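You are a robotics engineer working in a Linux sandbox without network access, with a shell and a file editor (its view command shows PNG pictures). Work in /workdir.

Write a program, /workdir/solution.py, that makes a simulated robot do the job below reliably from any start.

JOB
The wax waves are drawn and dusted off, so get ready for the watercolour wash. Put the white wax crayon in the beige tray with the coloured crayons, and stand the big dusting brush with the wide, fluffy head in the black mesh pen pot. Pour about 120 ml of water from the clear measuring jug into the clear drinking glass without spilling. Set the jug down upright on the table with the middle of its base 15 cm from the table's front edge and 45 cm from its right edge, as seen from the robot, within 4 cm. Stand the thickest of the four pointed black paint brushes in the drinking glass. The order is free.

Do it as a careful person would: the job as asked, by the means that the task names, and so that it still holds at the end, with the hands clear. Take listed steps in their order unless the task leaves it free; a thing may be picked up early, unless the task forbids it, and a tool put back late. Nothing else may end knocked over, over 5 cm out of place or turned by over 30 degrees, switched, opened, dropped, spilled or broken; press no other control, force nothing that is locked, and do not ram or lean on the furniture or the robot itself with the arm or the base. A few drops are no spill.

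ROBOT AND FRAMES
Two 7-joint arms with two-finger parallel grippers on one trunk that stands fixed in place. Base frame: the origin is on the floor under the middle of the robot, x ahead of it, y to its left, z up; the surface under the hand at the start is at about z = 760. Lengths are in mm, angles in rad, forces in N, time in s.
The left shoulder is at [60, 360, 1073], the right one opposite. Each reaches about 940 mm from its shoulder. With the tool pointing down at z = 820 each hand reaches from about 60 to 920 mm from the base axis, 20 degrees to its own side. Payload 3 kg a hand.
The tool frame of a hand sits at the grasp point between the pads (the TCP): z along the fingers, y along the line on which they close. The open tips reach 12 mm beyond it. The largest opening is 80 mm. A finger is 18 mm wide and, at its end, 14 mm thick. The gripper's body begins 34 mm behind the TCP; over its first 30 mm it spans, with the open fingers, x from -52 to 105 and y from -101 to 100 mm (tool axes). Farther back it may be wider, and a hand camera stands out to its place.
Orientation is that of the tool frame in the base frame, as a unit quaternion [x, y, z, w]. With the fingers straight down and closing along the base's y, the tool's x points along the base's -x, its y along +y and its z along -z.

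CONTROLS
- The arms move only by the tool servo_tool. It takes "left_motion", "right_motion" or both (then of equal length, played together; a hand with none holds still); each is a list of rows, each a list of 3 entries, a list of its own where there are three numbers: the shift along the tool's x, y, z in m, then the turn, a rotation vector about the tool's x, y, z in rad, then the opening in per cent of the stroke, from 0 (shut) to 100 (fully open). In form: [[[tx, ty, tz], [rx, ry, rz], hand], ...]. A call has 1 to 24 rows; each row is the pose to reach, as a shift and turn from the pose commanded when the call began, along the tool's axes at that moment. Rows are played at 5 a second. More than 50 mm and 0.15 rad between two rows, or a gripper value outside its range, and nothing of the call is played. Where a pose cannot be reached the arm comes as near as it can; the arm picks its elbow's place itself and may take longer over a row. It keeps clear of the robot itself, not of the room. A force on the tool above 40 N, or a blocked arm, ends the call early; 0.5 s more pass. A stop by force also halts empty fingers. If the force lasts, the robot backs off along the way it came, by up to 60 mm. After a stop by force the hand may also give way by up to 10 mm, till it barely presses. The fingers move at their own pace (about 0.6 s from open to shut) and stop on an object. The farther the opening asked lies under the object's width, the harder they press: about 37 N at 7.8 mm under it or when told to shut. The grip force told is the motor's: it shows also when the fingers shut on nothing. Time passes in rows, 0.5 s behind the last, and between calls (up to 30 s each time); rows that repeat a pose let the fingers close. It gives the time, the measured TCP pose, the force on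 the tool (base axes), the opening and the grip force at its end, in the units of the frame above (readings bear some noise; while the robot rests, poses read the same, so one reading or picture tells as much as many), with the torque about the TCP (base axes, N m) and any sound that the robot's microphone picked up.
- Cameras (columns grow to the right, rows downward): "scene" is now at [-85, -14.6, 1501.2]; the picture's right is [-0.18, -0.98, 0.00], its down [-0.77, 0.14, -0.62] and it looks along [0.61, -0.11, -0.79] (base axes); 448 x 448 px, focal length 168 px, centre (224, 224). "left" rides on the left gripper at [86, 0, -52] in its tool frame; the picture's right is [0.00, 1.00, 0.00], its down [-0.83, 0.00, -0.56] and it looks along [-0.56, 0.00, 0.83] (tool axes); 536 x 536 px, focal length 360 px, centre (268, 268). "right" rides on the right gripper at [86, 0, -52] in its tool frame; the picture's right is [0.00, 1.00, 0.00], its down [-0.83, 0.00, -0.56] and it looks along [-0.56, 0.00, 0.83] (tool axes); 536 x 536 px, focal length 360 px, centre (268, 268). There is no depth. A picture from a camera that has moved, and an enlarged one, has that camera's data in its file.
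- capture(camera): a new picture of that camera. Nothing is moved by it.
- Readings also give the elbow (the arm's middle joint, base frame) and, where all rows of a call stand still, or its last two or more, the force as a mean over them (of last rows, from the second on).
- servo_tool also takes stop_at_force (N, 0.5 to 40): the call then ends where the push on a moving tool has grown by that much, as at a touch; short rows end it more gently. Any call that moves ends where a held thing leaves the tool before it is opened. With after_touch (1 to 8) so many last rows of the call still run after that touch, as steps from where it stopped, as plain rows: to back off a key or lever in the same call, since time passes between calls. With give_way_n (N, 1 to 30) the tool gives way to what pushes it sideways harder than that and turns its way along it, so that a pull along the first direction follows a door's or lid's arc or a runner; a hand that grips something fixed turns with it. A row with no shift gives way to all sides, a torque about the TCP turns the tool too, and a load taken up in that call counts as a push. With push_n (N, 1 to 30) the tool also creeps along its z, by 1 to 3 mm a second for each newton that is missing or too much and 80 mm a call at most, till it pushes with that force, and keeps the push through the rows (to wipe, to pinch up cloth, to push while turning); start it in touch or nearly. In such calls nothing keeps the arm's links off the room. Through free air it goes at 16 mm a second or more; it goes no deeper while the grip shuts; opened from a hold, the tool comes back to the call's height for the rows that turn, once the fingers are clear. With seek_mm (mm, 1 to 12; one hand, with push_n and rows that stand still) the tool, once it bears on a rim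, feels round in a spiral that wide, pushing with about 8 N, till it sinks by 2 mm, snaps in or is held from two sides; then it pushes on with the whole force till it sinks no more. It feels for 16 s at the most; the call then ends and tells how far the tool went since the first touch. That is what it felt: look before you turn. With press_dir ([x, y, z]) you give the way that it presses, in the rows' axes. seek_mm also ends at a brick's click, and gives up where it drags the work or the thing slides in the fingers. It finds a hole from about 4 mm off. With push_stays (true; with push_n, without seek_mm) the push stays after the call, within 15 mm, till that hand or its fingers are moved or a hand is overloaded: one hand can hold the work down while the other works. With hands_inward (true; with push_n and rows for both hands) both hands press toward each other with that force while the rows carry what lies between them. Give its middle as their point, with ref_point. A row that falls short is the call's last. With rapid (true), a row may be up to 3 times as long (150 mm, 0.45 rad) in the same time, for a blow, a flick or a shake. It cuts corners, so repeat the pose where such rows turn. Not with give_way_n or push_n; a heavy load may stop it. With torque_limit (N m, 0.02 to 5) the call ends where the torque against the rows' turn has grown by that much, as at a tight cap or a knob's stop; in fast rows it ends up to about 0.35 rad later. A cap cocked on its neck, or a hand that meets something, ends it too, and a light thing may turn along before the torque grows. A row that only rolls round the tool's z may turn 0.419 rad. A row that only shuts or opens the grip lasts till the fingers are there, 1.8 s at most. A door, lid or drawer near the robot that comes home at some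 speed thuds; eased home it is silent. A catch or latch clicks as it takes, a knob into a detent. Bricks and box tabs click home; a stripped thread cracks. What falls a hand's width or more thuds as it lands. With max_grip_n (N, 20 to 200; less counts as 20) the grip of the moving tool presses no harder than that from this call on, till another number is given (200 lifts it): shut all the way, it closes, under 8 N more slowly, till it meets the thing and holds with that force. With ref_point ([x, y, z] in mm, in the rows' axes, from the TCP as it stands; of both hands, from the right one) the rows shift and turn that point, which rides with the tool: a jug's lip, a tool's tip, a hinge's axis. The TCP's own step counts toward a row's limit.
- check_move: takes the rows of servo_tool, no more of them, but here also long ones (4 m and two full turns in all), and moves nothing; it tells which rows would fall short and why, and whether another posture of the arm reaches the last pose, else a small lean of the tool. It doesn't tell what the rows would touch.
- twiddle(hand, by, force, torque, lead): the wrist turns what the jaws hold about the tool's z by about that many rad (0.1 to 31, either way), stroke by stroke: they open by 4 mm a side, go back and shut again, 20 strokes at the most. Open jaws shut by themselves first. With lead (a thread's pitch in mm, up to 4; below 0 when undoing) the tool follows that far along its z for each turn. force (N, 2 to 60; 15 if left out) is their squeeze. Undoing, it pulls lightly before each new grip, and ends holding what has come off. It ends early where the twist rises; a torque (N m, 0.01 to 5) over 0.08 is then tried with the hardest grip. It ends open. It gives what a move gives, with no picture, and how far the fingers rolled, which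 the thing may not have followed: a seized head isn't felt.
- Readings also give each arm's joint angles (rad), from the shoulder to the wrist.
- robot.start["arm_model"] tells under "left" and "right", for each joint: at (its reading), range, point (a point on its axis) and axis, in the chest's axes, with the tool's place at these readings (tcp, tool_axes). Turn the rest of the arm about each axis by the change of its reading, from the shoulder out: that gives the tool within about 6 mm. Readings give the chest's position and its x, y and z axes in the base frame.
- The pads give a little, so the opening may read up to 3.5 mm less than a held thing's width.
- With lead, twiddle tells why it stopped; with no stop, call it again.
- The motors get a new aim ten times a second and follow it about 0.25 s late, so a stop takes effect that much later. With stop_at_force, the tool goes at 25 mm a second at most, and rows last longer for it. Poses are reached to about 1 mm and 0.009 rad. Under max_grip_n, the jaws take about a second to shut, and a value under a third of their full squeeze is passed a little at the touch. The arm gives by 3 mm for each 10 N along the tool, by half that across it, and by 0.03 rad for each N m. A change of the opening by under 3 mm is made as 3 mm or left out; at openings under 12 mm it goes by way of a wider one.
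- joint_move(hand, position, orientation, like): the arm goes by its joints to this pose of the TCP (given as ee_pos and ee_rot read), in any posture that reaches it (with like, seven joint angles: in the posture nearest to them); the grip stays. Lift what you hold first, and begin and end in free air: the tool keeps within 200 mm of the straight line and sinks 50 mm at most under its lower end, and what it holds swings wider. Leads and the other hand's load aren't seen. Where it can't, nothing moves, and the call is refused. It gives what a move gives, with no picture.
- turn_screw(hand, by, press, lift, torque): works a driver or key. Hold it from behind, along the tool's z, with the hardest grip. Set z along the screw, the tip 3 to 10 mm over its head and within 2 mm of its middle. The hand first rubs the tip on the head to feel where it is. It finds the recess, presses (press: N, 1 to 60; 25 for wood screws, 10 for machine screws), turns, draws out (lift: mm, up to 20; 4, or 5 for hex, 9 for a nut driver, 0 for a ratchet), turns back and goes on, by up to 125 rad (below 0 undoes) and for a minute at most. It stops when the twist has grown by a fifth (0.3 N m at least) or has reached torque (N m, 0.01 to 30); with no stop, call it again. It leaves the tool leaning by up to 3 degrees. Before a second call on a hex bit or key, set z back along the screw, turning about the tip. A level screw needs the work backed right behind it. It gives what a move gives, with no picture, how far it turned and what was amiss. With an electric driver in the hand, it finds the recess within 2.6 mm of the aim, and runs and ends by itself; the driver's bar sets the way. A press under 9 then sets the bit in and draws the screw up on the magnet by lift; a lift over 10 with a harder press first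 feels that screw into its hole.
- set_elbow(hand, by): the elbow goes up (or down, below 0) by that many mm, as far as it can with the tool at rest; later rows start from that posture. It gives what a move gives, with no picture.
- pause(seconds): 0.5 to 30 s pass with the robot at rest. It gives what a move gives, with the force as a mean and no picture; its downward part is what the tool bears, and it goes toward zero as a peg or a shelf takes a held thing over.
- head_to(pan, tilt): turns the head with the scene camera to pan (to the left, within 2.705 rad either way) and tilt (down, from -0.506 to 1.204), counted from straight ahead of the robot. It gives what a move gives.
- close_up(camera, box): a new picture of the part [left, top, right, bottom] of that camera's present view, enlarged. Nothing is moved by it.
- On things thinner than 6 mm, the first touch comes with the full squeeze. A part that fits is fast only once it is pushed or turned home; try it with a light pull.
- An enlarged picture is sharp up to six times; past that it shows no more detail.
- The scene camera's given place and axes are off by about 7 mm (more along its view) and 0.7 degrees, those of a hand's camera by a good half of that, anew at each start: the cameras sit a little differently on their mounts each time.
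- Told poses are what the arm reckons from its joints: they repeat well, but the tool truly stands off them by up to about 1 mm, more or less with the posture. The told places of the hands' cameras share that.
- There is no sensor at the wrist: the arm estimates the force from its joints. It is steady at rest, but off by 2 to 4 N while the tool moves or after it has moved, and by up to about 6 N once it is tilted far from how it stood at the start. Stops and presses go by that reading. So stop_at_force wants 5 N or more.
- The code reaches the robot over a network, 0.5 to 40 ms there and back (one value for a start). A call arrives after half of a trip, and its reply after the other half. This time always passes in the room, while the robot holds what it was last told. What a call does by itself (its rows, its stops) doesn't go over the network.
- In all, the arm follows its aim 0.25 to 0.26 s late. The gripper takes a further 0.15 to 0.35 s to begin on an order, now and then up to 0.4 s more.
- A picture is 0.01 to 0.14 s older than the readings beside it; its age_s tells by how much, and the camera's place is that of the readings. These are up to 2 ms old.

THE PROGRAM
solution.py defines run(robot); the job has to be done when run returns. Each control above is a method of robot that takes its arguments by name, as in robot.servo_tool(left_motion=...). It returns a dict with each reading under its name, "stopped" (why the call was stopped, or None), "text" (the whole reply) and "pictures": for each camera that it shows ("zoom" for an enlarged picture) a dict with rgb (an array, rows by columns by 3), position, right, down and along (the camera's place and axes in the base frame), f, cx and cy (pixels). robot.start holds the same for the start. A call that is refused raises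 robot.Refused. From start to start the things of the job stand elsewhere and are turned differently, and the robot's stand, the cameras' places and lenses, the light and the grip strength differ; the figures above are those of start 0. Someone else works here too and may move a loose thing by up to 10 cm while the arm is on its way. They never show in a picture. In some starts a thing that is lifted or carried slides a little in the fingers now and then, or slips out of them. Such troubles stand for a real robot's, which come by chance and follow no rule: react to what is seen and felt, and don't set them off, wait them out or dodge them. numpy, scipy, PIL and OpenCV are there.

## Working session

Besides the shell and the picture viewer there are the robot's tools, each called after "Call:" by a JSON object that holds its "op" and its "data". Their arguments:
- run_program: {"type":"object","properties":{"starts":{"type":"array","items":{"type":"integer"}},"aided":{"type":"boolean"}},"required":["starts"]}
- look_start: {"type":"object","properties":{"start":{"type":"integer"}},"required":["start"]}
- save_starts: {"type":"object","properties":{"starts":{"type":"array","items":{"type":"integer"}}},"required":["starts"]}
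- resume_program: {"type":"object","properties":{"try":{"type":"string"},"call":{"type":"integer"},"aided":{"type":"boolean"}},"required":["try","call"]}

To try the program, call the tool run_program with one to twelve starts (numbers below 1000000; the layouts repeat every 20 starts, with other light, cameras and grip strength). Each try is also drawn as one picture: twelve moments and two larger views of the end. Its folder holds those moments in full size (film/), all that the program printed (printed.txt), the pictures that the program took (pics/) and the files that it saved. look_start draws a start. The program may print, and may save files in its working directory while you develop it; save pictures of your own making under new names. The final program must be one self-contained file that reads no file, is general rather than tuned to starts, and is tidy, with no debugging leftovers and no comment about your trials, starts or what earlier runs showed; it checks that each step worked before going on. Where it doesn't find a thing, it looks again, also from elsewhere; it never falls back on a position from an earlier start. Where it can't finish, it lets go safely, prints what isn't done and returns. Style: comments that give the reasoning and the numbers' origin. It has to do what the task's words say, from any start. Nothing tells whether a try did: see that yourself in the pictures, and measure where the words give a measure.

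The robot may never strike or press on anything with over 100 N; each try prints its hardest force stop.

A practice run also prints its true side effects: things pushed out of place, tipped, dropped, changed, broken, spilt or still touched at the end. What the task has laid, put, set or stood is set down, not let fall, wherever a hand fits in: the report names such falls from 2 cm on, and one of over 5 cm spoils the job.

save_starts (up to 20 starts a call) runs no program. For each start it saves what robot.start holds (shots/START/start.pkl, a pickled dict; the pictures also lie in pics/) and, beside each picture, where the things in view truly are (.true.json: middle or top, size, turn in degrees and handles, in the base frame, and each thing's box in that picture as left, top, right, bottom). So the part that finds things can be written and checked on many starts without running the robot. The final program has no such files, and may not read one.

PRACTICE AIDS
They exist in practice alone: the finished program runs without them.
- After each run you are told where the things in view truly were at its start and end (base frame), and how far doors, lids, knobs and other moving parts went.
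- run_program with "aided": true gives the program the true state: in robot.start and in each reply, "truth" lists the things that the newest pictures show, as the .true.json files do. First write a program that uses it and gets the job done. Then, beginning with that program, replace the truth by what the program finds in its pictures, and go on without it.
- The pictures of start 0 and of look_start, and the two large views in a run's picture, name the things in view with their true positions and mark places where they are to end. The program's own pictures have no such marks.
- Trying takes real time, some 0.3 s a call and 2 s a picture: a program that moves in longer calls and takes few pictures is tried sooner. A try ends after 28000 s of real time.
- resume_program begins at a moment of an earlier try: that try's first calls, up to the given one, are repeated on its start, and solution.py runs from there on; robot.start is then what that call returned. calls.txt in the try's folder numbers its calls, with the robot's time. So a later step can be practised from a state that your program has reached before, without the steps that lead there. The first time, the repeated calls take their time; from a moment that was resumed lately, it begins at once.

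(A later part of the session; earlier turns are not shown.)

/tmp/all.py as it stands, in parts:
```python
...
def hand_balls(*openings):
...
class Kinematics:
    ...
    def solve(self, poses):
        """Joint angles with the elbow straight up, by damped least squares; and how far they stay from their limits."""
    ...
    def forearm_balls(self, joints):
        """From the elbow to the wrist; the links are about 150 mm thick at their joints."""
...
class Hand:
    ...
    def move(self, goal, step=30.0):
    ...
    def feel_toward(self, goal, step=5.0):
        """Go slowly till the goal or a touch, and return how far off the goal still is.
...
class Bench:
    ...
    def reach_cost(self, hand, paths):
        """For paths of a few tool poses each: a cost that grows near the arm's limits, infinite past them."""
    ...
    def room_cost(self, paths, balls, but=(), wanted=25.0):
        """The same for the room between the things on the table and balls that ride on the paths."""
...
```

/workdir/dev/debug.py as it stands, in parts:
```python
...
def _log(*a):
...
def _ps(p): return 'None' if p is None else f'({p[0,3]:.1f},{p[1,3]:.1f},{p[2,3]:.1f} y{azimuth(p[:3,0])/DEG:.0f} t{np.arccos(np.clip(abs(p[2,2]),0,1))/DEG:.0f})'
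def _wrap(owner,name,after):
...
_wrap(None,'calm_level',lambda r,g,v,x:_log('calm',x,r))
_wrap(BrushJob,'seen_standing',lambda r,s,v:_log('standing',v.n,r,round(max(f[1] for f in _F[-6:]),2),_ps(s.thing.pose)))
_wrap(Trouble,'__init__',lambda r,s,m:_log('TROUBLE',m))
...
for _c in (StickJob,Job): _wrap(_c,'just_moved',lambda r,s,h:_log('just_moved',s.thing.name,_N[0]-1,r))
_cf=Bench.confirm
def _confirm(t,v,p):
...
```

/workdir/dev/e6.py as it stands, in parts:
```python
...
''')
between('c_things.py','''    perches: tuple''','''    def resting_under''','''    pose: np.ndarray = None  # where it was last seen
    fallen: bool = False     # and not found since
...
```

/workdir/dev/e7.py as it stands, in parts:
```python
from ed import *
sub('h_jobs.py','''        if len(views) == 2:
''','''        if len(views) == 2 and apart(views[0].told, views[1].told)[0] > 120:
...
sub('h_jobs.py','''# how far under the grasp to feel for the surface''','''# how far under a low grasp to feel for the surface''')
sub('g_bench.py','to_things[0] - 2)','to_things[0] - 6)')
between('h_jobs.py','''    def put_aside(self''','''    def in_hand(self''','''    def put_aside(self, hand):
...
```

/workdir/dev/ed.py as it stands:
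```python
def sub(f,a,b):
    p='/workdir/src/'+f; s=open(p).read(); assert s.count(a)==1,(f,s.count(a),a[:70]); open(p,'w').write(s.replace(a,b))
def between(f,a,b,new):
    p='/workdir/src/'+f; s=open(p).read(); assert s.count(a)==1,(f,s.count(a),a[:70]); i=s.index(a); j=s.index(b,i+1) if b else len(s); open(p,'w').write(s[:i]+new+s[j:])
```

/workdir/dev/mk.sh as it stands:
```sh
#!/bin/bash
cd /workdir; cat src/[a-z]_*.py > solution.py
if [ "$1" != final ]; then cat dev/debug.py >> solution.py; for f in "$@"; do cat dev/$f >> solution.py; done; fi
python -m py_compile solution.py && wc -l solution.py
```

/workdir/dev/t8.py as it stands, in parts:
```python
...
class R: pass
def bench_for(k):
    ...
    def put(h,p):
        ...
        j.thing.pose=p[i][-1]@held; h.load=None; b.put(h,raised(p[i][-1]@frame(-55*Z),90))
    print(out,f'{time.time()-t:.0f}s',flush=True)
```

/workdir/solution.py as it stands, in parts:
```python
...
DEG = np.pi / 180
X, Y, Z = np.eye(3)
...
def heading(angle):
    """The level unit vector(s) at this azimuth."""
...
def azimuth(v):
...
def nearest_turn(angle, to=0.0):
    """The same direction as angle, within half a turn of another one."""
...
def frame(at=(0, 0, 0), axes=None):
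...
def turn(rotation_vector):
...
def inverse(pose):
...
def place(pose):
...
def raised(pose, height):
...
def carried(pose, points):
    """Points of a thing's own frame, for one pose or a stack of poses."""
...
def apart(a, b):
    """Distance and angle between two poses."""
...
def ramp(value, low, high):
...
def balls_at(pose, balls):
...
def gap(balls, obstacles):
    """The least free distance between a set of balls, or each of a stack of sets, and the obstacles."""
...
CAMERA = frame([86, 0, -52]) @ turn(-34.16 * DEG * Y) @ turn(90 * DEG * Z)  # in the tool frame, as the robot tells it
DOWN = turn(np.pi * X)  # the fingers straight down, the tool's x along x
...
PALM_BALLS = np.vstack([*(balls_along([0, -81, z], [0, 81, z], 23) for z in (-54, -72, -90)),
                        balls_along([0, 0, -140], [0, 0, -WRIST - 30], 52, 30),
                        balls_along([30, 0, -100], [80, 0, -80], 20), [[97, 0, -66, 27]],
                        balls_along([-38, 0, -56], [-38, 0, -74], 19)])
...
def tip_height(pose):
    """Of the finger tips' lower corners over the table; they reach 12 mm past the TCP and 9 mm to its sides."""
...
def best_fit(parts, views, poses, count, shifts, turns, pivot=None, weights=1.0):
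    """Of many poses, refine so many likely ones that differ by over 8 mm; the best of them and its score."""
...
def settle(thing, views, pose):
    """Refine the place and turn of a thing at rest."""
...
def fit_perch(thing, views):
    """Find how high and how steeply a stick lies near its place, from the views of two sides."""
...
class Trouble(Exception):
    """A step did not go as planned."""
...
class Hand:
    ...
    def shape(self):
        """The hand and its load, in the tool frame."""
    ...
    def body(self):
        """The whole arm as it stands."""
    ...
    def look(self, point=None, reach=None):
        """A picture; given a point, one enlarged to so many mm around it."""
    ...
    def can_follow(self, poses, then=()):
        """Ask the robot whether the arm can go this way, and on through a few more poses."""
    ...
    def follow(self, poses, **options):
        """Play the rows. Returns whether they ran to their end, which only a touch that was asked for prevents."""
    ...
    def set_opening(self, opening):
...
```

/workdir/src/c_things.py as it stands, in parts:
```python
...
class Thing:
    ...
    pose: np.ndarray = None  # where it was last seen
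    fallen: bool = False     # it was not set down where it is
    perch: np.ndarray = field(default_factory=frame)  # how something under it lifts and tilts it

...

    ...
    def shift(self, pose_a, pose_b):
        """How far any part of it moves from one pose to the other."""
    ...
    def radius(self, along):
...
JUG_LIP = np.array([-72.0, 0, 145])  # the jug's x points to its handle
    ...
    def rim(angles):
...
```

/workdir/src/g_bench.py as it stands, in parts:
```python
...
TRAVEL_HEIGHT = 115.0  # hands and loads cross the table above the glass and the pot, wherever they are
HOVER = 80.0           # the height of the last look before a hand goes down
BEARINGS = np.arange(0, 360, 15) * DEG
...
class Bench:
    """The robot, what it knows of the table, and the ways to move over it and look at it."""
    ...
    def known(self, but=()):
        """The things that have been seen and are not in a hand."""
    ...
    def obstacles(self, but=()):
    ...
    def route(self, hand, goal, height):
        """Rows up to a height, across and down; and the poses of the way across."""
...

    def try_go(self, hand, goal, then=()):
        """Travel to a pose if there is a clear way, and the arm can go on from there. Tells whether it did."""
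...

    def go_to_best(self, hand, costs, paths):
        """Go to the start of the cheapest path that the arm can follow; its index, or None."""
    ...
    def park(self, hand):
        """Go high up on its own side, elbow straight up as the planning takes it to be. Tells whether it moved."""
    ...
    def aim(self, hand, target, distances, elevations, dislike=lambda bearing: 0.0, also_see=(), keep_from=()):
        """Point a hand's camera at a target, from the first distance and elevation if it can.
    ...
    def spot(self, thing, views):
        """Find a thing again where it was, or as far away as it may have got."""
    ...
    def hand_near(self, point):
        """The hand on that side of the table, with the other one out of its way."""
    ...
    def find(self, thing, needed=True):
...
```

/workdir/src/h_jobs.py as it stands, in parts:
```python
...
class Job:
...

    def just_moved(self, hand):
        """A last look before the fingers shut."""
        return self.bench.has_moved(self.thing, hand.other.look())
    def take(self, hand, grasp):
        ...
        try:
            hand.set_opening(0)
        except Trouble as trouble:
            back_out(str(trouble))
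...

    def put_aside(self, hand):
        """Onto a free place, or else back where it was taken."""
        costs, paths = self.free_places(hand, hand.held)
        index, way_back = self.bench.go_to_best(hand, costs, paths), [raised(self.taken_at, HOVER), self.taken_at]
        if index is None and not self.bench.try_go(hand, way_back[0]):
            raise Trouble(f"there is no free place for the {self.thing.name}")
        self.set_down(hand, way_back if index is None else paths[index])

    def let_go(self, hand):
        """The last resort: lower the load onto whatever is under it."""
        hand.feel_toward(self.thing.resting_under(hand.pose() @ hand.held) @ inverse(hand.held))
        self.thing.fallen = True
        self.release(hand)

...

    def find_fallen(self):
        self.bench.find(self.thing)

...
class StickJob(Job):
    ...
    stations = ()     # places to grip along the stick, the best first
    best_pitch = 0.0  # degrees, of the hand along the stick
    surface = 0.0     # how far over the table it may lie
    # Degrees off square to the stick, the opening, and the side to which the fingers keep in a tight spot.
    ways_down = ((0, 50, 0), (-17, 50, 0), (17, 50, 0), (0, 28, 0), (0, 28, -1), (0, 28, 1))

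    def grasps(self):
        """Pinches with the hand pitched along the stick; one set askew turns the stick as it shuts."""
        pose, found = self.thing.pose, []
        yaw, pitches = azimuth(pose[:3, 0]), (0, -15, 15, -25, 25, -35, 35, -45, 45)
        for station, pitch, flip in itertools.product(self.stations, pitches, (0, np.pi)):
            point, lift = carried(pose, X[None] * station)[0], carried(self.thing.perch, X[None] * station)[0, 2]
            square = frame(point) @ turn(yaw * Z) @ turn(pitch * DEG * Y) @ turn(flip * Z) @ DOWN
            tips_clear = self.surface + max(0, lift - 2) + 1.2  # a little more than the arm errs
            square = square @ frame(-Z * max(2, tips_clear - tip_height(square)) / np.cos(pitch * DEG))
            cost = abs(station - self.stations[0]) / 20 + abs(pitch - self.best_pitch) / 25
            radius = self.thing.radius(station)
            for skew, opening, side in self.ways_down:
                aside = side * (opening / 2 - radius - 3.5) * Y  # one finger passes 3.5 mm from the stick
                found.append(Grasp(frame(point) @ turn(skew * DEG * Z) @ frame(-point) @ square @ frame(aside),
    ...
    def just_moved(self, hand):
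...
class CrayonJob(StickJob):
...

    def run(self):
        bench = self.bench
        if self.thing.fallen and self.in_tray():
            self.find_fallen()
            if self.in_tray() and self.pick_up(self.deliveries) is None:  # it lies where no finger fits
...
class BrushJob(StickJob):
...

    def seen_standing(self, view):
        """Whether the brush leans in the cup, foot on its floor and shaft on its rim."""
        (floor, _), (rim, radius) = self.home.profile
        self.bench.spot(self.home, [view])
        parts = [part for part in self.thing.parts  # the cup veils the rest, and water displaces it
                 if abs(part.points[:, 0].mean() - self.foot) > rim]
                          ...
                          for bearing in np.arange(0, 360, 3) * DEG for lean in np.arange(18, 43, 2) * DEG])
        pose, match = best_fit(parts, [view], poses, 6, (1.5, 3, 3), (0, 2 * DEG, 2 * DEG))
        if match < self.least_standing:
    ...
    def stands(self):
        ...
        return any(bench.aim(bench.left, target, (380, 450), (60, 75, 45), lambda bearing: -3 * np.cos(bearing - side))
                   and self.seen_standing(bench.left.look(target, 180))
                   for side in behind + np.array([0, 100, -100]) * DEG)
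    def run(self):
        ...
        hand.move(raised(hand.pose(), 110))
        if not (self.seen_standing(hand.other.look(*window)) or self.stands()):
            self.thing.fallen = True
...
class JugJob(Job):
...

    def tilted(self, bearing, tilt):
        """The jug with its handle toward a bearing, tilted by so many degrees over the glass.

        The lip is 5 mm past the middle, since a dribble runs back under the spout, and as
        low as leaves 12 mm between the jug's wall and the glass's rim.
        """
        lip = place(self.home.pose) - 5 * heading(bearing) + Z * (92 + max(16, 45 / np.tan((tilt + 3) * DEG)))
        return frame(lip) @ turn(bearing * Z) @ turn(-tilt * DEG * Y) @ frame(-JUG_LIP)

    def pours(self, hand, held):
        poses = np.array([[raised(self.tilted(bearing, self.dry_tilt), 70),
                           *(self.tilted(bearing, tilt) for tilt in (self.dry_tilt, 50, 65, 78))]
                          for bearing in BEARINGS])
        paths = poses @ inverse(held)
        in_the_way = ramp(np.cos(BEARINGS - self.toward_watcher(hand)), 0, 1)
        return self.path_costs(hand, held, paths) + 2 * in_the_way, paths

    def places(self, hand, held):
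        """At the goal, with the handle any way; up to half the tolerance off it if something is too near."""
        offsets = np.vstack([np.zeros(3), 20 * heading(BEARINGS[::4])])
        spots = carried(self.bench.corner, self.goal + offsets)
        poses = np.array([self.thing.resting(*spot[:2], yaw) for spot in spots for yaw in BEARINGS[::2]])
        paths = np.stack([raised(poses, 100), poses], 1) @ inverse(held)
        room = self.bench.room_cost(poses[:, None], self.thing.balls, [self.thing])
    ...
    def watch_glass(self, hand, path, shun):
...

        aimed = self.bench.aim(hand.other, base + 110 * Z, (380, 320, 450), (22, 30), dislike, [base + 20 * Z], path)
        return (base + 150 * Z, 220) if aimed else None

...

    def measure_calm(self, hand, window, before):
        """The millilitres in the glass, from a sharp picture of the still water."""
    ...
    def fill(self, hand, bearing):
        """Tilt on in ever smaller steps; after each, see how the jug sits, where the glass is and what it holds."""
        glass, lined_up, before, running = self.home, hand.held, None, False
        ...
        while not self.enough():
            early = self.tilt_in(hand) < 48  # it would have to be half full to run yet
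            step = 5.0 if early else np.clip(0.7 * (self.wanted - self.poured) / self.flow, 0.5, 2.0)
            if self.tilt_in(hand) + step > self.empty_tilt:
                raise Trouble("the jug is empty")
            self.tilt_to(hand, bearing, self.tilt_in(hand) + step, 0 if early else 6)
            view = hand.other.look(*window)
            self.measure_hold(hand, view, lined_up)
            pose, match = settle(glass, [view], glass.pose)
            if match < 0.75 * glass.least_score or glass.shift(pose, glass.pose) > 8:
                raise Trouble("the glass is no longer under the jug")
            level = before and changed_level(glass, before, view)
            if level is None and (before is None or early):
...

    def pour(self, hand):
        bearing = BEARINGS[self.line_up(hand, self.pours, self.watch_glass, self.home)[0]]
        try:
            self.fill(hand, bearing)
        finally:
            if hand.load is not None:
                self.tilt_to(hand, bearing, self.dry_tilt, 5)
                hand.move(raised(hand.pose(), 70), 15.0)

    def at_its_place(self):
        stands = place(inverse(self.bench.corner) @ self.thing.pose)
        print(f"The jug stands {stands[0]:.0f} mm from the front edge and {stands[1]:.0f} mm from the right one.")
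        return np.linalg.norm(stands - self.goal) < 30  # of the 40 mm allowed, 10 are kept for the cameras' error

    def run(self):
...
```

```bash
cd /workdir/dev; cp ../solution.py v028.py; mkdir -p src028; cp ../src/*.py src028/; cat > e99.py <<'EOF'
from ed import *
sub('g_bench.py','''HOVER = 80.0   ''','''LOW_CARRY = 30.0       # the jug keeps just over the flat clutter where it can, since a long fall would upset it
HOVER = 80.0   ''')
between('g_bench.py','''    def try_go(''','''    def go_to_best''','''    def wide_of_cups(self, way):
        """Whether balls on a low way would at most nudge a cup that someone has moved by the full 100 mm."""
        room = gap(way, self.obstacles([thing for thing in self.known() if thing.height() < 60]))
        return room.min() > min(70, room[0] - 6, room[-1] - 6)  # the way's ends are as near as they are

    def try_go(self, hand, goal, then=()):
        """Travel to a pose if there is a clear way, and the arm can go on from there. Tells whether it did."""
        distance, angle = apart(hand.pose(), goal)
        crossings = [(TRAVEL_HEIGHT + more, 20) for more in (0, 55, 110, 190)]  # heights, each with its clearance
        if hand.load is self.jug:
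            crossings.insert(0, (LOW_CARRY, 10))
        if distance < 40 and angle < 15 * DEG:  # a small correction needs no climb
            crossings.insert(0, (0, 5))
        for height, clearance in crossings:
            rows, over = self.route(hand, goal, height)
            across, whole_way = balls_at(over, hand.shape()), balls_at(np.array(rows), hand.shape())
            to_things, to_arm = gap(whole_way, self.obstacles()), gap(whole_way, hand.other.body())
            # Up and down it may be tight, but hardly tighter than where the hand is now.
            if (gap(across, self.obstacles()).min() > clearance and (height != LOW_CARRY or self.wide_of_cups(across))
                    and to_things.min() > min(3, to_things[0] - 6) and to_arm.min() > min(20, to_arm[0] - 2)
                    and hand.can_follow(rows, then)):
                hand.follow(rows)
                return True
        return False

''')
between('h_jobs.py','''    def put_aside(''','''    def let_go''','''    def put_aside(self, hand):
        """Onto a free place, or else back where it was taken."""
        self.bench.park(hand.other)
        costs, paths = self.free_places(hand, hand.held)
        index = self.bench.go_to_best(hand, costs, paths)
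        if index is None:
            if self.bench.try_go(hand, raised(self.taken_at, HOVER)):
                self.set_down(hand, [hand.pose(), self.taken_at])
                self.thing.fallen = True  # it may lie on something again
            raise Trouble(f"there is no free place for the {self.thing.name}")
        self.set_down(hand, paths[index])

''')
sub('h_jobs.py','''        try:
            hand.set_opening(0)''','''        self.thing.fallen = True  # unless the fingers get it, they may have knocked it
        try:
            hand.set_opening(0)''')
sub('c_things.py','''# it was not set down where it is''','''# it was dropped or knocked, and may lie anyhow''')
between('h_jobs.py','''        pose, found = self.thing.pose, []''','''            radius = self.thing.radius(station)''','''        pose, found = self.thing.pose, []
        slope = -np.arcsin(pose[2, 0]) if abs(pose[2, 0]) > 0.5 else 0.0  # counts only where it stands in a cup
        along = turn(azimuth(pose[:3, 0]) * Z) @ turn(slope * Y)
        for station, pitch, flip in itertools.product(self.stations, self.pitches, (0, np.pi)):
            point, lift = carried(pose, X[None] * station)[0], carried(self.thing.perch, X[None] * station)[0, 2]
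            square = frame(point) @ along @ turn(pitch * DEG * Y) @ turn(flip * Z) @ DOWN
            tips_clear = self.surface + max(0, lift - 2) + 1.2  # a little more than the arm errs
            square = square @ frame(-Z * max(2, tips_clear - tip_height(square)) / np.cos(pitch * DEG))
            fits = gap(balls_at(square, PALM_BALLS), balls_at(pose, self.thing.balls)) > 0
            cost = abs(station - self.stations[0]) / 20 + abs(pitch - self.best_pitch) / 25 if fits else np.inf
''')
sub('h_jobs.py','''    best_pitch = 0.0  # degrees, of the hand along the stick
    surface = 0.0     # how far over the table it may lie
''','''    surface = 0.0     # how far over the table it may lie
    best_pitch = 0.0  # degrees, of the hand along the stick
    pitches = (0, -15, 15, -25, 25, -35, 35, -45, 45)
''')
between('h_jobs.py','''    def find_fallen(self):
        """It may have''','''    def just_moved(self, hand):
        """Moved''','''    def side_views(self):
        """A picture from either side of the stick, which together tell its height and slope; or none."""
        middle, yaw = place(self.thing.pose), azimuth(self.thing.pose[:3, 0])
        hand = self.bench.hand_near(middle)
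        views = [hand.look(middle, 160) for side in (1, -1) if self.bench.aim(
            hand, middle, (320, 380, 460), (65, 78, 52), lambda bearing: 3 * side * np.sin(bearing - yaw))]
        return views if len(views) == 2 and apart(views[0].told, views[1].told)[0] > 120 else []

    def find_fallen(self):
        """It may have come to lie aslant on something else."""
        self.bench.find(self.thing)
        views = self.side_views()
        if views:
            fit_perch(self.thing, views)

''')
sub('h_jobs.py','''    def seen_standing(self, view):''','''    def seen_standing(self, views):''')
sub('h_jobs.py','''        self.bench.spot(self.home, [view])
        parts = [part for''','''        self.bench.spot(self.home, views)
        parts = [part for''')
sub('h_jobs.py','''best_fit(parts, [view], poses, 6, (1.5, 3, 3)''','''best_fit(parts, views, poses, 6, (1.5, 3, 3)''')
sub('h_jobs.py','''self.seen_standing(bench.left.look(target, 180))''','''self.seen_standing([bench.left.look(target, 180)])''')
sub('h_jobs.py','''self.seen_standing(hand.other.look(*window))''','''self.seen_standing([hand.other.look(*window)])''')
sub('h_jobs.py','''    def run(self):
        if self.thing.fallen and self.thing.distance(place(self.home.pose)) < 60 and self.stands():
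            return
''','''    def take_from_cup(self):
        """Tells whether a grasp fits."""
        views = self.side_views()
        hand, index = self.approach(self.deliveries) if views and self.seen_standing(views) else (None, None)
        if hand is not None:
            self.take(hand, self.grasps()[index])
        return hand is not None

    def run(self):
        fell_in = self.thing.fallen and self.thing.distance(place(self.home.pose)) < 60 and self.stands()
        if fell_in and not self.take_from_cup():  # it is to be set down there, not dropped
            return
''')
between('h_jobs.py','''    def tilted(self''','''    def places(''','''    def tilted(self, bearing, tilt):
        """The jug with its handle toward a bearing, tilted by so many degrees toward the glass.

        Upright, it hangs low and 100 mm clear of the glass. From the dry tilt on, the lip is
        5 mm past the middle, since a dribble runs back under the spout, and as low as leaves
        12 mm between the jug's wall and the glass's rim.
        """
        aside = 130 * heading(bearing) + Z * (LOW_CARRY + JUG_LIP[2])
        over = -5 * heading(bearing) + Z * (92 + max(16, 45 / np.tan((max(tilt, self.dry_tilt) + 3) * DEG)))
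        lip = place(self.home.pose) + aside + (over - aside) * ramp(tilt, 0, self.dry_tilt)
        return frame(lip) @ turn(bearing * Z) @ turn(-tilt * DEG * Y) @ frame(-JUG_LIP)

    def pours(self, hand, held):
        """Best from the side that lies on the way from where the jug stood to where it goes."""
        poses = np.array([[self.tilted(bearing, tilt) for tilt in (0, 18, 35, 50, 65, 78)] for bearing in BEARINGS])
        paths = poses @ inverse(held)
        ends = place(self.thing.pose), place(self.bench.corner @ frame(self.goal))
        way = sum(np.linalg.norm(place(poses[:, 0]) - end, axis=1) for end in ends)
        hides_glass = ramp(np.cos(BEARINGS - self.toward_watcher(hand)), 0, 1)
        return self.path_costs(hand, held, paths) + way / 100 + 2 * hides_glass, paths

''')
sub('h_jobs.py','''np.stack([raised(poses, 100), poses], 1)''','''np.stack([raised(poses, LOW_CARRY), poses], 1)''')
sub('h_jobs.py','''        aimed = self.bench.aim(hand.other, base + 110 * Z, (380, 320, 450), (22, 30), dislike, [base + 20 * Z], path)
        return (base + 150 * Z, 220) if aimed else None''','''        target = base + 110 * Z + 35 * heading(handle)  # toward the jug, so that it shows while it is still aside
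        aimed = self.bench.aim(hand.other, target, (380, 320, 450), (22, 30), dislike, [base + 20 * Z], path)
        return (target + 70 * heading(handle), 220) if aimed else None''')
sub('h_jobs.py','''            early = self.tilt_in(hand) < 48  # it would have to be half full to run yet
            step = 5.0 if early else np.clip(0.7 * (self.wanted - self.poured) / self.flow, 0.5, 2.0)
            if self.tilt_in(hand) + step > self.empty_tilt:
                raise Trouble("the jug is empty")
            self.tilt_to(hand, bearing, self.tilt_in(hand) + step, 0 if early else 6)
            view = hand.other.look(*window)
            self.measure_hold(hand, view, lined_up)
            pose, match = settle(glass, [view], glass.pose)
            if match < 0.75 * glass.least_score or glass.shift(pose, glass.pose) > 8:
                raise Trouble("the glass is no longer under the jug")
''','''            early = self.tilt_in(hand) < 48  # it would have to be half full to run yet
            step = 5.0 if early else np.clip(0.7 * (self.wanted - self.poured) / self.flow, 0.5, 2.0)
            if self.tilt_in(hand) + step > self.empty_tilt:
                raise Trouble("the jug is empty")
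            self.tilt_to(hand, bearing, self.tilt_in(hand) + step, 0 if early else 6)
            view = self.check_aim(hand, window, lined_up)
''')
sub('h_jobs.py','''    def measure_calm(''','''    def check_aim(self, hand, window, lined_up):
        """See how the jug sits in the fingers, and that the glass has not been moved. Returns the picture."""
        glass, view = self.home, hand.other.look(*window)
        self.measure_hold(hand, view, lined_up)
        pose, match = settle(glass, [view], glass.pose)
        if match < 0.75 * glass.least_score or glass.shift(pose, glass.pose) > 8:
            raise Trouble("the glass is no longer in front of the jug")
        return view

    def measure_calm(''')
sub('h_jobs.py','''        """Tilt on in ever smaller steps; after each, see how the jug sits, where the glass is and what it holds."""''',
'''        """Tilt on in ever smaller steps, and see after each what the glass holds."""''')
between('h_jobs.py','''    def pour(self''','''    def at_its_place''','''    def pour(self, hand):
        index, _, window = self.line_up(hand, self.pours, self.watch_glass, self.home)
        bearing, lined_up = BEARINGS[index], hand.held
        try:
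            for tilt in (12, 24, self.dry_tilt):  # some 30 mm at a time, too little to upset a glass put in the way
                self.tilt_to(hand, bearing, tilt)
                self.check_aim(hand, window, lined_up)
            self.fill(hand, bearing)
        finally:
            if hand.load is not None:
                self.tilt_to(hand, bearing, min(self.dry_tilt, self.tilt_in(hand)), 5)  # the last drops fall in
                self.tilt_to(hand, bearing, 0)

''')
EOF
python e99.py; sed -i "s/lambda r,s,v:_log('standing',v.n,/lambda r,s,v:_log('standing',[w.n for w in v],/" debug.py
python - <<'EOF'
s=open('/workdir/dev/debug.py').read()
s=s.replace("_cf=Bench.confirm","_wrap(Bench,'route',lambda r,s,h,g,z:h.load is s.jug and _log('route',z))\n_cf=Bench.confirm")
open('/workdir/dev/debug.py','w').write(s)
EOF
awk 'length>120 {print FILENAME": "FNR": "$0}' ../src/*.py; ./mk.sh
cat > t31.py <<'EOF'
"""jug planning: heights used"""
from t8 import *
rng=np.random.default_rng(int(sys.argv[3]))
for k in range(int(sys.argv[1]),int(sys.argv[2])):
    b=bench_for(k); t=time.time(); j=JugJob(b)
    b.duster.pose=DusterJob(b,b.duster,b.pot).standing(np.pi,35*DEG,-36,4); b.crayon.pose=b.tray.pose@frame([29,0,6])
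    if int(sys.argv[3]):
        for th in (b.glass,):
            for _ in range(50):
                p=frame(heading(rng.uniform(0,6.3))*rng.uniform(50,100))@th.pose
                if p[0,3]>b.corner[0,3]+45 and gap(balls_at(p,th.balls),b.obstacles([th]))>15: th.pose=p; break
    H=[]; r=b.route; b.route=lambda h,g,z:(h.load is b.jug and H.append(z),r(h,g,z))[1]
    h,i=j.approach(j.deliveries)
    if h is None: print(k,'NONE'); continue
    g=j.grasps()[i]; b.put(h,raised(g.tool,15)); h.load,h.held=j.thing,g.held
    c,p=j.deliveries(h,g.held); i=b.go_to_best(h,c+[0.3*apart(h.pose(),q[0])[1] for q in p],p)
    if i is None: print(k,'NODELIV'); continue
    out=f'{k} {h.name[0]} dir{azimuth(place(b.jug.pose)-place(b.glass.pose))/DEG:.0f} A{(i*15+180)%360-180} reach{j.path_costs(h,g.held,p[i:i+1])[0]:.1f} H{H[-1]:.0f}'
    w=j.watch_glass(h,p[i],lambda x:0); d=place(h.other.pose()@CAMERA)-place(b.glass.pose)
    out+=f' cam{abs(nearest_turn(azimuth(d)-i*15*DEG))/DEG:.0f} d{np.linalg.norm(d[:2]):.0f} z{d[2]:.0f} c{b.last[-1]}'
    b.park(h.other); c,p=j.places(h,g.held); i=b.go_to_best(h,c+[0.3*apart(h.pose(),q[0])[1] for q in p],p); out+=f' | H{H[-1]:.0f}'; j.watch(h,p[i],lambda x:0); out+=str(b.last[-2:])
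    print(out,f'{time.time()-t:.0f}s',flush=True)
EOF
(python t31.py 0 20 0 > /tmp/a.txt &  python t31.py 0 20 1 > /tmp/b.txt; wait); cat /tmp/a.txt; echo; cat /tmp/b.txt
```

```text
2010 solution.py
0 r dir-85 A-90 reach0.1 H30 cam131 d393 z279 c1.4 | H30[0.3, 1.8] 1s
1 l dir-93 A90 reach3.2 H225 cam131 d393 z279 c0.9 | H225[0.0, 1.8] 2s
2 r dir-57 A-90 reach0.3 H30 cam131 d393 z279 c0.9 | H30[0.3, 1.8] 1s
3 r dir-108 A-105 reach0.1 H30 cam84 d354 z252 c1.6 | H30[0.6, 1.8] 1s
4 r dir-31 A-45 reach0.2 H30 cam115 d336 z252 c0.3 | H0[0.5, 2.0] 1s
5 r dir-104 A-90 reach0.0 H30 cam131 d393 z279 c1.1 | H30[0.3, 1.8] 1s
6 r dir-96 A-105 reach0.1 H30 cam84 d354 z252 c1.3 | H0[0.6, 1.8] 1s
7 r dir-99 A-90 reach0.7 H30 cam131 d366 z335 c1.6 | H30[0.5, 1.8] 1s
8 r dir-99 A-90 reach0.1 H30 cam131 d393 z279 c0.9 | H30[0.5, 1.8] 1s
9 r dir-77 A-75 reach0.0 H30 cam115 d336 z252 c0.6 | H30[0.6, 1.8] 1s
10 r dir-93 A-45 reach0.0 H30 cam115 d336 z252 c0.3 | H30[0.1, 1.7] 1s
11 r dir-68 A-75 reach0.0 H30 cam115 d336 z252 c0.5 | H30[0.1, 1.8] 1s
12 r dir-83 A-75 reach0.0 H30 cam131 d393 z279 c0.9 | H30[0.2, 1.7] 1s
13 r dir-112 A-90 reach0.1 H30 cam131 d393 z279 c0.9 | H0[0.5, 1.8] 1s
14 r dir-35 A-60 reach1.5 H30 cam99 d345 z252 c0.4 | H30[0.3, 1.8] 1s
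15 r dir-77 A-75 reach0.4 H30 cam115 d336 z252 c0.4 | H30[0.6, 1.8] 1s
16 r dir-72 A-90 reach0.1 H30 cam131 d393 z279 c0.9 | H30[0.4, 1.8] 1s
17 r dir-104 A-105 reach0.1 H30 cam100 d410 z279 c1.4 | H30[0.5, 1.8] 1s
18 r dir-105 A-90 reach0.0 H30 cam131 d393 z279 c1.3 | H30[0.3, 1.8] 1s
19 r dir-101 A-90 reach0.0 H30 cam131 d366 z335 c1.7 | H30[0.3, 1.8] 1s

0 r dir-82 A-75 reach0.3 H30 cam131 d329 z252 c0.8 | H30[0.4, 1.8] 1s
1 r dir-98 A-60 reach1.4 H30 cam115 d336 z252 c0.3 | H30[0.4, 1.7] 1s
2 r dir-70 A-75 reach0.6 H30 cam116 d401 z279 c0.9 | H30[0.4, 1.8] 1s
3 r dir-108 A-90 reach0.0 H30 cam131 d366 z335 c1.8 | H30[0.5, 1.8] 1s
4 r dir-42 A-75 reach0.1 H30 cam115 d336 z252 c0.4 | H30[0.6, 1.8] 1s
5 r dir-93 A-90 reach0.1 H30 cam131 d393 z279 c0.9 | H30[0.3, 1.8] 1s
6 r dir-85 A-90 reach0.1 H30 cam131 d393 z279 c0.9 | H0[0.5, 1.8] 1s
7 r dir-85 A-75 reach0.0 H30 cam115 d336 z252 c0.4 | H30[0.6, 1.8] 1s
8 r dir-86 A-75 reach0.1 H30 cam115 d336 z252 c0.4 | H30[0.5, 1.8] 1s
9 r dir-91 A-75 reach0.1 H30 cam131 d393 z279 c0.9 | H30[0.6, 1.8] 1s
10 r dir-84 A-45 reach0.0 H30 cam99 d345 z252 c0.3 | H30[0.1, 1.7] 1s
11 r dir-44 A-60 reach0.0 H30 cam115 d336 z252 c0.3 | H0[0.1, 1.8] 1s
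12 r dir-64 A-75 reach0.0 H115 cam115 d336 z252 c0.7 | H0[0.4, 1.8] 1s
13 r dir-130 A-105 reach0.1 H115 cam84 d354 z252 c1.3 | H30[0.6, 1.8] 1s
14 r dir-53 A-45 reach2.4 H30 cam114 d313 z300 c0.8 | H30[0.3, 1.8] 1s
15 r dir-83 A-75 reach0.1 H30 cam131 d329 z252 c0.3 | H30[0.6, 1.8] 1s
16 r dir-81 A-105 reach0.1 H30 cam100 d410 z279 c0.9 | H0[0.5, 1.8] 1s
17 r dir-117 A-120 reach0.1 H30 cam131 d393 z279 c0.8 | H0[0.5, 1.9] 1s
18 r dir-102 A-90 reach0.1 H30 cam131 d366 z335 c1.7 | H30[0.3, 1.8] 1s
19 r dir-93 A-75 reach0.0 H30 cam115 d336 z252 c0.4 | H30[0.3, 1.8] 1s
```

```bash
cd /workdir/dev; cat > t32.py <<'EOF'
from t8 import *
for k in (1,10,14):
    b=bench_for(k); j=JugJob(b); h=b.right; b.park(b.left)
    print(k,place(b.glass.pose),place(b.jug.pose))
    for g in j.grasps():
        print(' grasp',b.reach_cost(h,np.array([[raised(g.tool,80),g.tool]])))
        c,p=j.pours(h,g.held)
        for i in list(range(11,24))+[0,1]:
            q,m=h.arm.solve(p[i]); print('  ',(i*15+180)%360-180,f'{c[i]:.1f}',m.round(2),'j4',q[:,3].round(1),'j6',q[:,5].round(1),'j7',q[:,6].round(1)) if i%2==0 and k==1 else None
        print('  ',np.roll(c,12).round(1))
print(h.arm.limits)
EOF
python t32.py
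```

```text
1 [388. 224. 760.] [ 368.56 -195.26  760.  ]
 grasp [1.68]
   -180 inf [0.62 0.86 1.2  1.02 0.79 0.52] j4 [2.1 2.  1.7 1.5 1.3 1. ] j6 [0.7 1.  1.3 1.6 1.9 2.1] j7 [-0.1 -0.5 -0.7 -0.8 -0.8 -0.7]
   -150 inf [ 0.47  0.94  1.19  0.85  0.25 -1.  ] j4 [2.6 2.2 1.7 1.4 0.8 0.5] j6 [0.6 1.  1.5 1.9 2.4 2.6] j7 [-0.7 -1.  -1.1 -1.1 -1.  -0.9]
   -120 inf [ 0.44  0.98  1.19  0.76 -1.   -1.  ] j4 [2.8 2.3 1.7 1.3 0.6 0.5] j6 [0.5 1.1 1.6 2.  2.5 2.7] j7 [-1.6 -1.6 -1.6 -1.6 -1.6 -1.6]
   -90 inf [ 0.47  0.94  1.19  0.84  0.21 -1.  ] j4 [2.6 2.2 1.7 1.3 0.7 0.5] j6 [0.6 1.  1.5 1.9 2.4 2.6] j7 [-2.4 -2.1 -2.  -2.  -2.2 -2.2]
   -60 inf [0.61 0.86 1.2  1.01 0.77 0.49] j4 [2.1 2.  1.7 1.5 1.3 1. ] j6 [0.7 1.  1.3 1.6 1.9 2.1] j7 [-3.  -2.6 -2.4 -2.4 -2.4 -2.5]
   -30 inf [0.12 0.51 0.85 1.02 1.1  1.05] j4 [1.4 1.6 1.7 1.7 1.6 1.5] j6 [1.  0.9 1.1 1.2 1.4 1.6] j7 [-3.5 -3.1 -2.8 -2.6 -2.5 -2.5]
   0 inf [-1.   -0.04  0.44  0.68  0.86  1.07] j4 [0.2 1.2 1.6 1.7 1.8 1.8] j6 [1.5 0.9 0.7 0.8 1.  1.2] j7 [ 2.3 -3.7 -3.2 -2.8 -2.6 -2.4]
   [inf inf inf inf inf inf inf inf inf inf inf inf inf inf inf inf inf inf inf inf inf inf inf inf]
 grasp [0.3]
   -180 inf [ 0.43  0.01 -0.2  -0.26 -0.25 -0.15] j4 [2.1 2.  1.7 1.5 1.3 1. ] j6 [0.7 1.  1.3 1.6 1.9 2.1] j7 [-3.2 -3.6 -3.8 -3.9 -3.9 -3.8]
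   -150 inf [-0.21 -0.05  0.05  0.04 -0.09 -1.  ] j4 [2.6 2.2 1.7 1.4 0.8 0.5] j6 [0.6 1.  1.5 1.9 2.4 2.6] j7 [-3.9  2.1  2.   2.   2.2  2.3]
   -120 inf [ 0.44  0.49  0.5   0.5  -1.   -1.  ] j4 [2.8 2.3 1.7 1.3 0.6 0.5] j6 [0.5 1.1 1.6 2.  2.5 2.7] j7 [1.6 1.6 1.6 1.6 1.6 1.6]
   -90 inf [ 0.47  0.94  0.94  0.84  0.21 -1.  ] j4 [2.6 2.2 1.7 1.3 0.7 0.5] j6 [0.6 1.  1.5 1.9 2.4 2.6] j7 [0.7 1.  1.1 1.1 1.  0.9]
   -60 inf [0.61 0.86 1.2  1.01 0.77 0.49] j4 [2.1 2.  1.7 1.5 1.3 1. ] j6 [0.7 1.  1.3 1.6 1.9 2.1] j7 [0.1 0.5 0.7 0.8 0.8 0.7]
   -30 inf [0.88 0.8  0.95 1.11 1.1  1.04] j4 [1.4 1.6 1.7 1.7 1.6 1.5] j6 [1.  0.9 1.1 1.2 1.4 1.6] j7 [-0.4 -0.   0.3  0.5  0.6  0.7]
   0 inf [-1.    0.71  0.64  0.68  0.86  1.07] j4 [0.2 1.2 1.6 1.7 1.8 1.8] j6 [1.5 0.9 0.7 0.8 1.  1.2] j7 [-0.8 -0.5 -0.1  0.3  0.6  0.7]
   [inf inf inf inf inf inf inf inf inf inf inf inf inf inf inf inf inf inf inf inf inf inf inf inf]
10 [543. 170. 760.] [ 526.24 -146.48  760.  ]
 grasp [0.]
   [ inf  inf  inf  inf  inf  inf  inf  inf  inf  7.2  inf  inf  inf  inf  inf  inf  inf  inf  inf  inf  inf 13.5 12.9  inf]
 grasp [0.]
   [inf inf inf inf inf inf inf inf inf 5.5 inf inf inf inf inf inf inf inf inf inf inf inf inf inf]
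14 [404. 158. 760.] [617.18   6.01 760.  ]
 grasp [0.]
   [9.6 inf inf inf inf inf inf 8.6 4.3 5.1 inf inf inf inf inf inf inf inf inf inf inf inf inf inf]
 grasp [2.74]
   [inf inf inf inf inf inf inf 8.5 4.3 4.1 4.7 5.1 inf inf inf inf inf inf inf inf inf inf inf inf]
[[-2.86  2.86]
 [-1.73  1.73]
 [-2.86  2.86]
 [ 0.5   3.04]
 [-2.86  2.86]
 [ 0.1   3.12]
 [-3.65  2.08]]
```

```bash
cd /workdir/dev; cat > t32.py <<'EOF'
from t8 import *
for k in (1,10,14):
    b=bench_for(k); j=JugJob(b); h=b.right; b.park(b.left)
    print(k,place(b.glass.pose),place(b.jug.pose),place(b.left.pose()),[(t.name,place(t.pose)) for t in b.things])
    g=j.grasps()[1]; c,p=j.pours(h,g.held)
    print(np.roll(b.reach_cost(h,p),12).round(1)); print(np.roll(b.room_cost(p,hand_balls(50),[b.jug]),12).round(1)); print(np.roll(b.room_cost(p,balls_at(g.held,b.jug.balls),[b.jug,b.glass]),12).round(1))
    q=h.arm.solve(p[8])[0]; print(gap(balls_at(p[8],PALM_BALLS),b.left.body()),gap(h.arm.forearm_balls(q),b.left.body()))
EOF
python t32.py
```

```text
1 [388. 224. 760.] [ 368.56 -195.26  760.  ] [ 400.  560. 1150.] [('tray', array([394., 397., 760.])), ('pen pot', array([540., 340., 760.])), ('jug', array([ 368.56, -195.26,  760.  ])), ('glass', array([388., 224., 760.])), ('dusting brush', array([313., -13., 770.])), ('thick paint brush', array([535.,  38., 766.])), ('white crayon', array([736., 105., 767.]))]
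[inf inf inf inf inf inf inf inf 1.4 1.5 1.5 1.5 inf inf inf inf inf inf inf inf inf inf inf inf]
[0. 0. 0. 0. 0. 0. 0. 0. 0. 0. 0. 0. 0. 0. 0. 0. 0. 0. 0. 0. 0. 0. 0. 0.]
[0.  0.  0.1 inf 1.8 2.6 0.  0.  0.4 0.4 0.2 0.  0.3 inf inf inf inf 0.8 0.8 0.8 0.8 0.1 0.  0. ]
[ 53.06  86.64 142.25 159.99 182.38 213.29] [ -4.37  61.63 133.94 169.84 232.48 280.66]
10 [543. 170. 760.] [ 526.24 -146.48  760.  ] [ 400.  560. 1150.] [('tray', array([460., 413., 760.])), ('pen pot', array([590., 390., 760.])), ('jug', array([ 526.24, -146.48,  760.  ])), ('glass', array([543., 170., 760.])), ('dusting brush', array([386.,  35., 770.])), ('thick paint brush', array([620., 199., 766.])), ('white crayon', array([786., 155., 767.]))]
[inf inf inf inf inf inf inf inf 0.2 0.  inf inf inf inf inf inf inf inf inf inf inf inf inf inf]
[0. 0. 0. 0. 0. 0. 0. 0. 0. 0. 0. 0. 0. 0. 0. 0. 0. 0. 0. 0. 0. 0. 0. 0.]
[0.  0.6 1.7 1.8 1.2 0.  0.  0.  0.  0.  0.  0.3 0.3 0.1 0.  0.1 inf inf inf 3.2 0.8 0.8 0.  0. ]
[ 16.72 121.02 174.9  202.48 245.11 289.55] [119.43 160.98 248.02 290.76 344.58 396.65]
14 [404. 158. 760.] [617.18   6.01 760.  ] [ 400.  560. 1150.] [('tray', array([565., 284., 760.])), ('pen pot', array([640., 440., 760.])), ('jug', array([617.18,   6.01, 760.  ])), ('glass', array([404., 158., 760.])), ('dusting brush', array([423., -16., 770.])), ('thick paint brush', array([670., 249., 766.])), ('white crayon', array([836., 205., 767.]))]
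[inf inf inf inf inf inf 0.8 0.  0.  0.  0.2 0.  inf inf inf inf inf inf inf inf inf inf inf inf]
[0. 0. 0. 0. 0. 0. 0. 0. 0. 0. 0. 0. 0. 0. 0. 0. 0. 0. 0. 0. 0. 0. 0. 0.]
[0.  0.  0.  0.  0.  0.1 1.7 1.7 0.2 0.  0.  0.  0.  0.8 0.8 0.8 0.8 0.8 0.  0.  0.  0.  0.  0. ]
[ 63.23  97.42 180.84 206.82 237.75 270.06] [ 21.55  97.05 178.6  220.21 286.26 335.43]
```

```bash
cd /workdir/dev; python - <<'EOF'
from ed import *
sub('h_jobs.py','''        poses = np.array([[self.tilted(bearing, tilt) for tilt in (0, 18, 35, 50, 65, 78)] for bearing in BEARINGS])
''','''        there_and_back = (0, 35, 50, 65, 78, 18)
        poses = np.array([[self.tilted(bearing, tilt) for tilt in there_and_back] for bearing in BEARINGS])
''')
EOF
(python t31.py 0 20 0 > /tmp/a.txt &  (python t31.py 0 20 2; python t31.py 0 20 3; python t31.py 0 20 4) > /tmp/b.txt; wait); cat /tmp/a.txt | grep -E "^(1|10|14) "; echo; grep -v -E "reach0.. H30 .* c[01]\.. \| H3?0" /tmp/b.txt
```

```text
1 r dir-93 A-60 reach1.8 H30 cam99 d322 z300 c1.5 | H30[0.4, 1.7] 1s
10 r dir-93 A-60 reach0.2 H30 cam115 d336 z252 c0.3 | H30[0.5, 1.8] 1s
14 r dir-35 A-60 reach0.0 H30 cam99 d345 z252 c0.4 | H30[0.3, 1.8] 1s

1 r dir-82 A-90 reach1.0 H30 cam131 d366 z335 c1.5 | H30[0.5, 1.8] 1s
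12 r dir-65 A-75 reach0.0 H115 cam115 d336 z252 c0.9 | H30[0.4, 1.8] 1s
18 r dir-118 A-90 reach0.0 H30 cam147 d387 z279 c2.2 | H30[0.3, 1.8] 1s
1 r dir-100 A-45 reach0.7 H30 cam115 d336 z252 c2.5 | H30[0.3, 1.7] 1s
11 r dir-76 A-90 reach0.0 H30 cam131 d329 z252 c2.1 | H0[0.2, 1.8] 1s
12 r dir-68 A-75 reach0.0 H115 cam131 d393 z279 c0.9 | H30[0.4, 1.8] 1s
13 r dir-114 A-90 reach0.1 H115 cam131 d393 z279 c0.9 | H30[0.5, 1.8] 1s
18 r dir-114 A-105 reach0.1 H30 cam84 d354 z252 c2.0 | H0[0.4, 1.8] 1s
19 r dir-114 A-90 reach0.0 H30 cam147 d387 z279 c2.2 | H30[0.3, 1.8] 1s
0 r dir-97 A-90 reach0.0 H30 cam147 d387 z279 c2.2 | H30[0.3, 1.8] 1s
5 r dir-106 A-90 reach0.0 H30 cam147 d387 z279 c2.4 | H30[0.3, 1.8] 1s
11 r dir-87 A-90 reach0.0 H30 cam147 d387 z279 c2.2 | H30[0.2, 1.8] 1s
19 r dir-113 A-105 reach0.0 H30 cam85 d419 z279 c2.9 | H30[0.4, 1.8] 1s
```

```bash
cd /workdir/dev; python - <<'EOF'
from ed import *
sub('h_jobs.py','''        hides_glass = ramp(np.cos(BEARINGS - self.toward_watcher(hand)), 0, 1)
        return self.path_costs(hand, held, paths) + way / 100 + 2 * hides_glass, paths''','''        from_watcher = np.abs(nearest_turn(BEARINGS - self.toward_watcher(hand))) / DEG
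        in_line = np.interp(from_watcher, [0, 90, 150, 180], [2, 0, 0, 1.2])  # before or behind the glass
        return self.path_costs(hand, held, paths) + way / 150 + in_line, paths''')
EOF
(python t31.py 0 20 0 > /tmp/a.txt &  (python t31.py 0 20 2; python t31.py 0 20 3; python t31.py 0 20 4) > /tmp/b.txt; wait); cat /tmp/a.txt; echo; grep -v -E "reach0.. H30 .* c[01]\.. \| H3?0" /tmp/b.txt
cat > x6.py <<'EOF'
_SEED=400
def _inject_into_cup(rng):
    f=Job.set_down; done=[]
    def set_down(j,h,path,window=None):
        if isinstance(j,BrushJob) and window and j not in done:
            done.append(j); s=rng.uniform(0,1.3)
            if s>.3: h.feel_toward(raised(path[1],43*(1.3-s)-10))
            _log('INJECT cup',j.thing.name,_ps(h.pose()@h.held)); h.asked_opening=h.width+30; h.follow([h.pose()]*5); h.move(raised(h.pose(),30)); h.asked_opening=0; h.follow([h.pose()]*6)
        return f(j,h,path,window)
    Job.set_down=set_down
def _scenario(k,rng,robot,b,c,d,j,p):
    j.poured=0.; _inject_into_cup(rng); return [d,j,p]
EOF
./mk.sh x3.py x6.py
```

```text
0 r dir-85 A-60 reach0.0 H30 cam115 d336 z252 c0.3 | H30[0.2, 1.7] 1s
1 r dir-93 A-60 reach1.8 H30 cam99 d322 z300 c1.5 | H30[0.4, 1.7] 1s
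2 r dir-57 A-60 reach0.0 H30 cam99 d345 z252 c0.4 | H30[0.2, 1.8] 1s
3 r dir-108 A-105 reach0.1 H30 cam84 d354 z252 c1.6 | H30[0.6, 1.8] 1s
4 r dir-31 A-45 reach0.2 H30 cam115 d336 z252 c0.3 | H0[0.5, 2.0] 1s
5 r dir-104 A-105 reach0.1 H30 cam84 d354 z252 c1.3 | H30[0.4, 1.8] 1s
6 r dir-96 A-105 reach0.1 H30 cam84 d354 z252 c1.3 | H0[0.6, 1.8] 1s
7 r dir-99 A-105 reach0.1 H30 cam147 d387 z279 c3.2 | H30[0.6, 1.8] 1s
8 r dir-99 A-75 reach0.0 H30 cam115 d336 z252 c0.4 | H30[0.5, 1.8] 1s
9 r dir-77 A-60 reach0.1 H30 cam115 d336 z252 c0.3 | H30[0.4, 1.7] 1s
10 r dir-93 A-60 reach0.2 H30 cam115 d336 z252 c0.3 | H30[0.5, 1.8] 1s
11 r dir-68 A-60 reach0.0 H30 cam115 d336 z252 c0.3 | H30[0.1, 1.8] 1s
12 r dir-83 A-90 reach0.0 H115 cam131 d366 z335 c1.8 | H30[0.3, 1.8] 1s
13 r dir-112 A-90 reach0.1 H30 cam131 d393 z279 c0.9 | H0[0.5, 1.8] 1s
14 r dir-35 A-60 reach0.0 H30 cam99 d345 z252 c0.4 | H30[0.3, 1.8] 1s
15 r dir-77 A-60 reach0.1 H30 cam115 d336 z252 c0.3 | H30[0.5, 1.8] 1s
16 r dir-72 A-90 reach0.1 H30 cam131 d393 z279 c0.9 | H30[0.4, 1.8] 1s
17 r dir-104 A-105 reach0.1 H30 cam100 d410 z279 c1.4 | H30[0.5, 1.8] 1s
18 r dir-105 A-105 reach0.1 H30 cam84 d354 z252 c2.1 | H30[0.4, 1.8] 1s
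19 r dir-101 A-105 reach0.1 H30 cam147 d387 z279 c3.1 | H30[0.4, 1.8] 1s

1 r dir-82 A-90 reach1.0 H30 cam131 d366 z335 c1.5 | H30[0.5, 1.8] 1s
3 r dir-102 A-105 reach0.1 H30 cam85 d391 z335 c2.6 | H30[0.6, 1.8] 1s
8 r dir-101 A-105 reach0.1 H30 cam84 d354 z252 c2.5 | H30[0.6, 1.8] 1s
14 r dir-35 A-90 reach0.0 H115 cam131 d366 z335 c2.2 | H30[0.1, 1.8] 1s
18 r dir-118 A-90 reach0.0 H30 cam147 d387 z279 c2.2 | H30[0.3, 1.8] 1s
1 r dir-100 A-45 reach0.7 H30 cam115 d336 z252 c2.5 | H30[0.3, 1.7] 1s
11 r dir-76 A-105 reach0.1 H30 cam84 d354 z252 c2.2 | H30[0.2, 1.8] 1s
18 r dir-114 A-105 reach0.1 H30 cam84 d354 z252 c2.0 | H0[0.4, 1.8] 1s
19 r dir-114 A-90 reach0.0 H30 cam147 d387 z279 c2.2 | H30[0.3, 1.8] 1s
0 r dir-97 A-105 reach0.1 H30 cam147 d387 z279 c3.4 | H30[0.4, 1.8] 1s
5 r dir-106 A-90 reach0.0 H30 cam147 d387 z279 c2.4 | H30[0.3, 1.8] 1s
16 r dir-79 A-105 reach0.1 H30 cam85 d391 z335 c2.7 | H30[0.5, 1.8] 1s
19 r dir-113 A-105 reach0.0 H30 cam85 d419 z279 c2.9 | H30[0.4, 1.8] 1s
2053 solution.py
```

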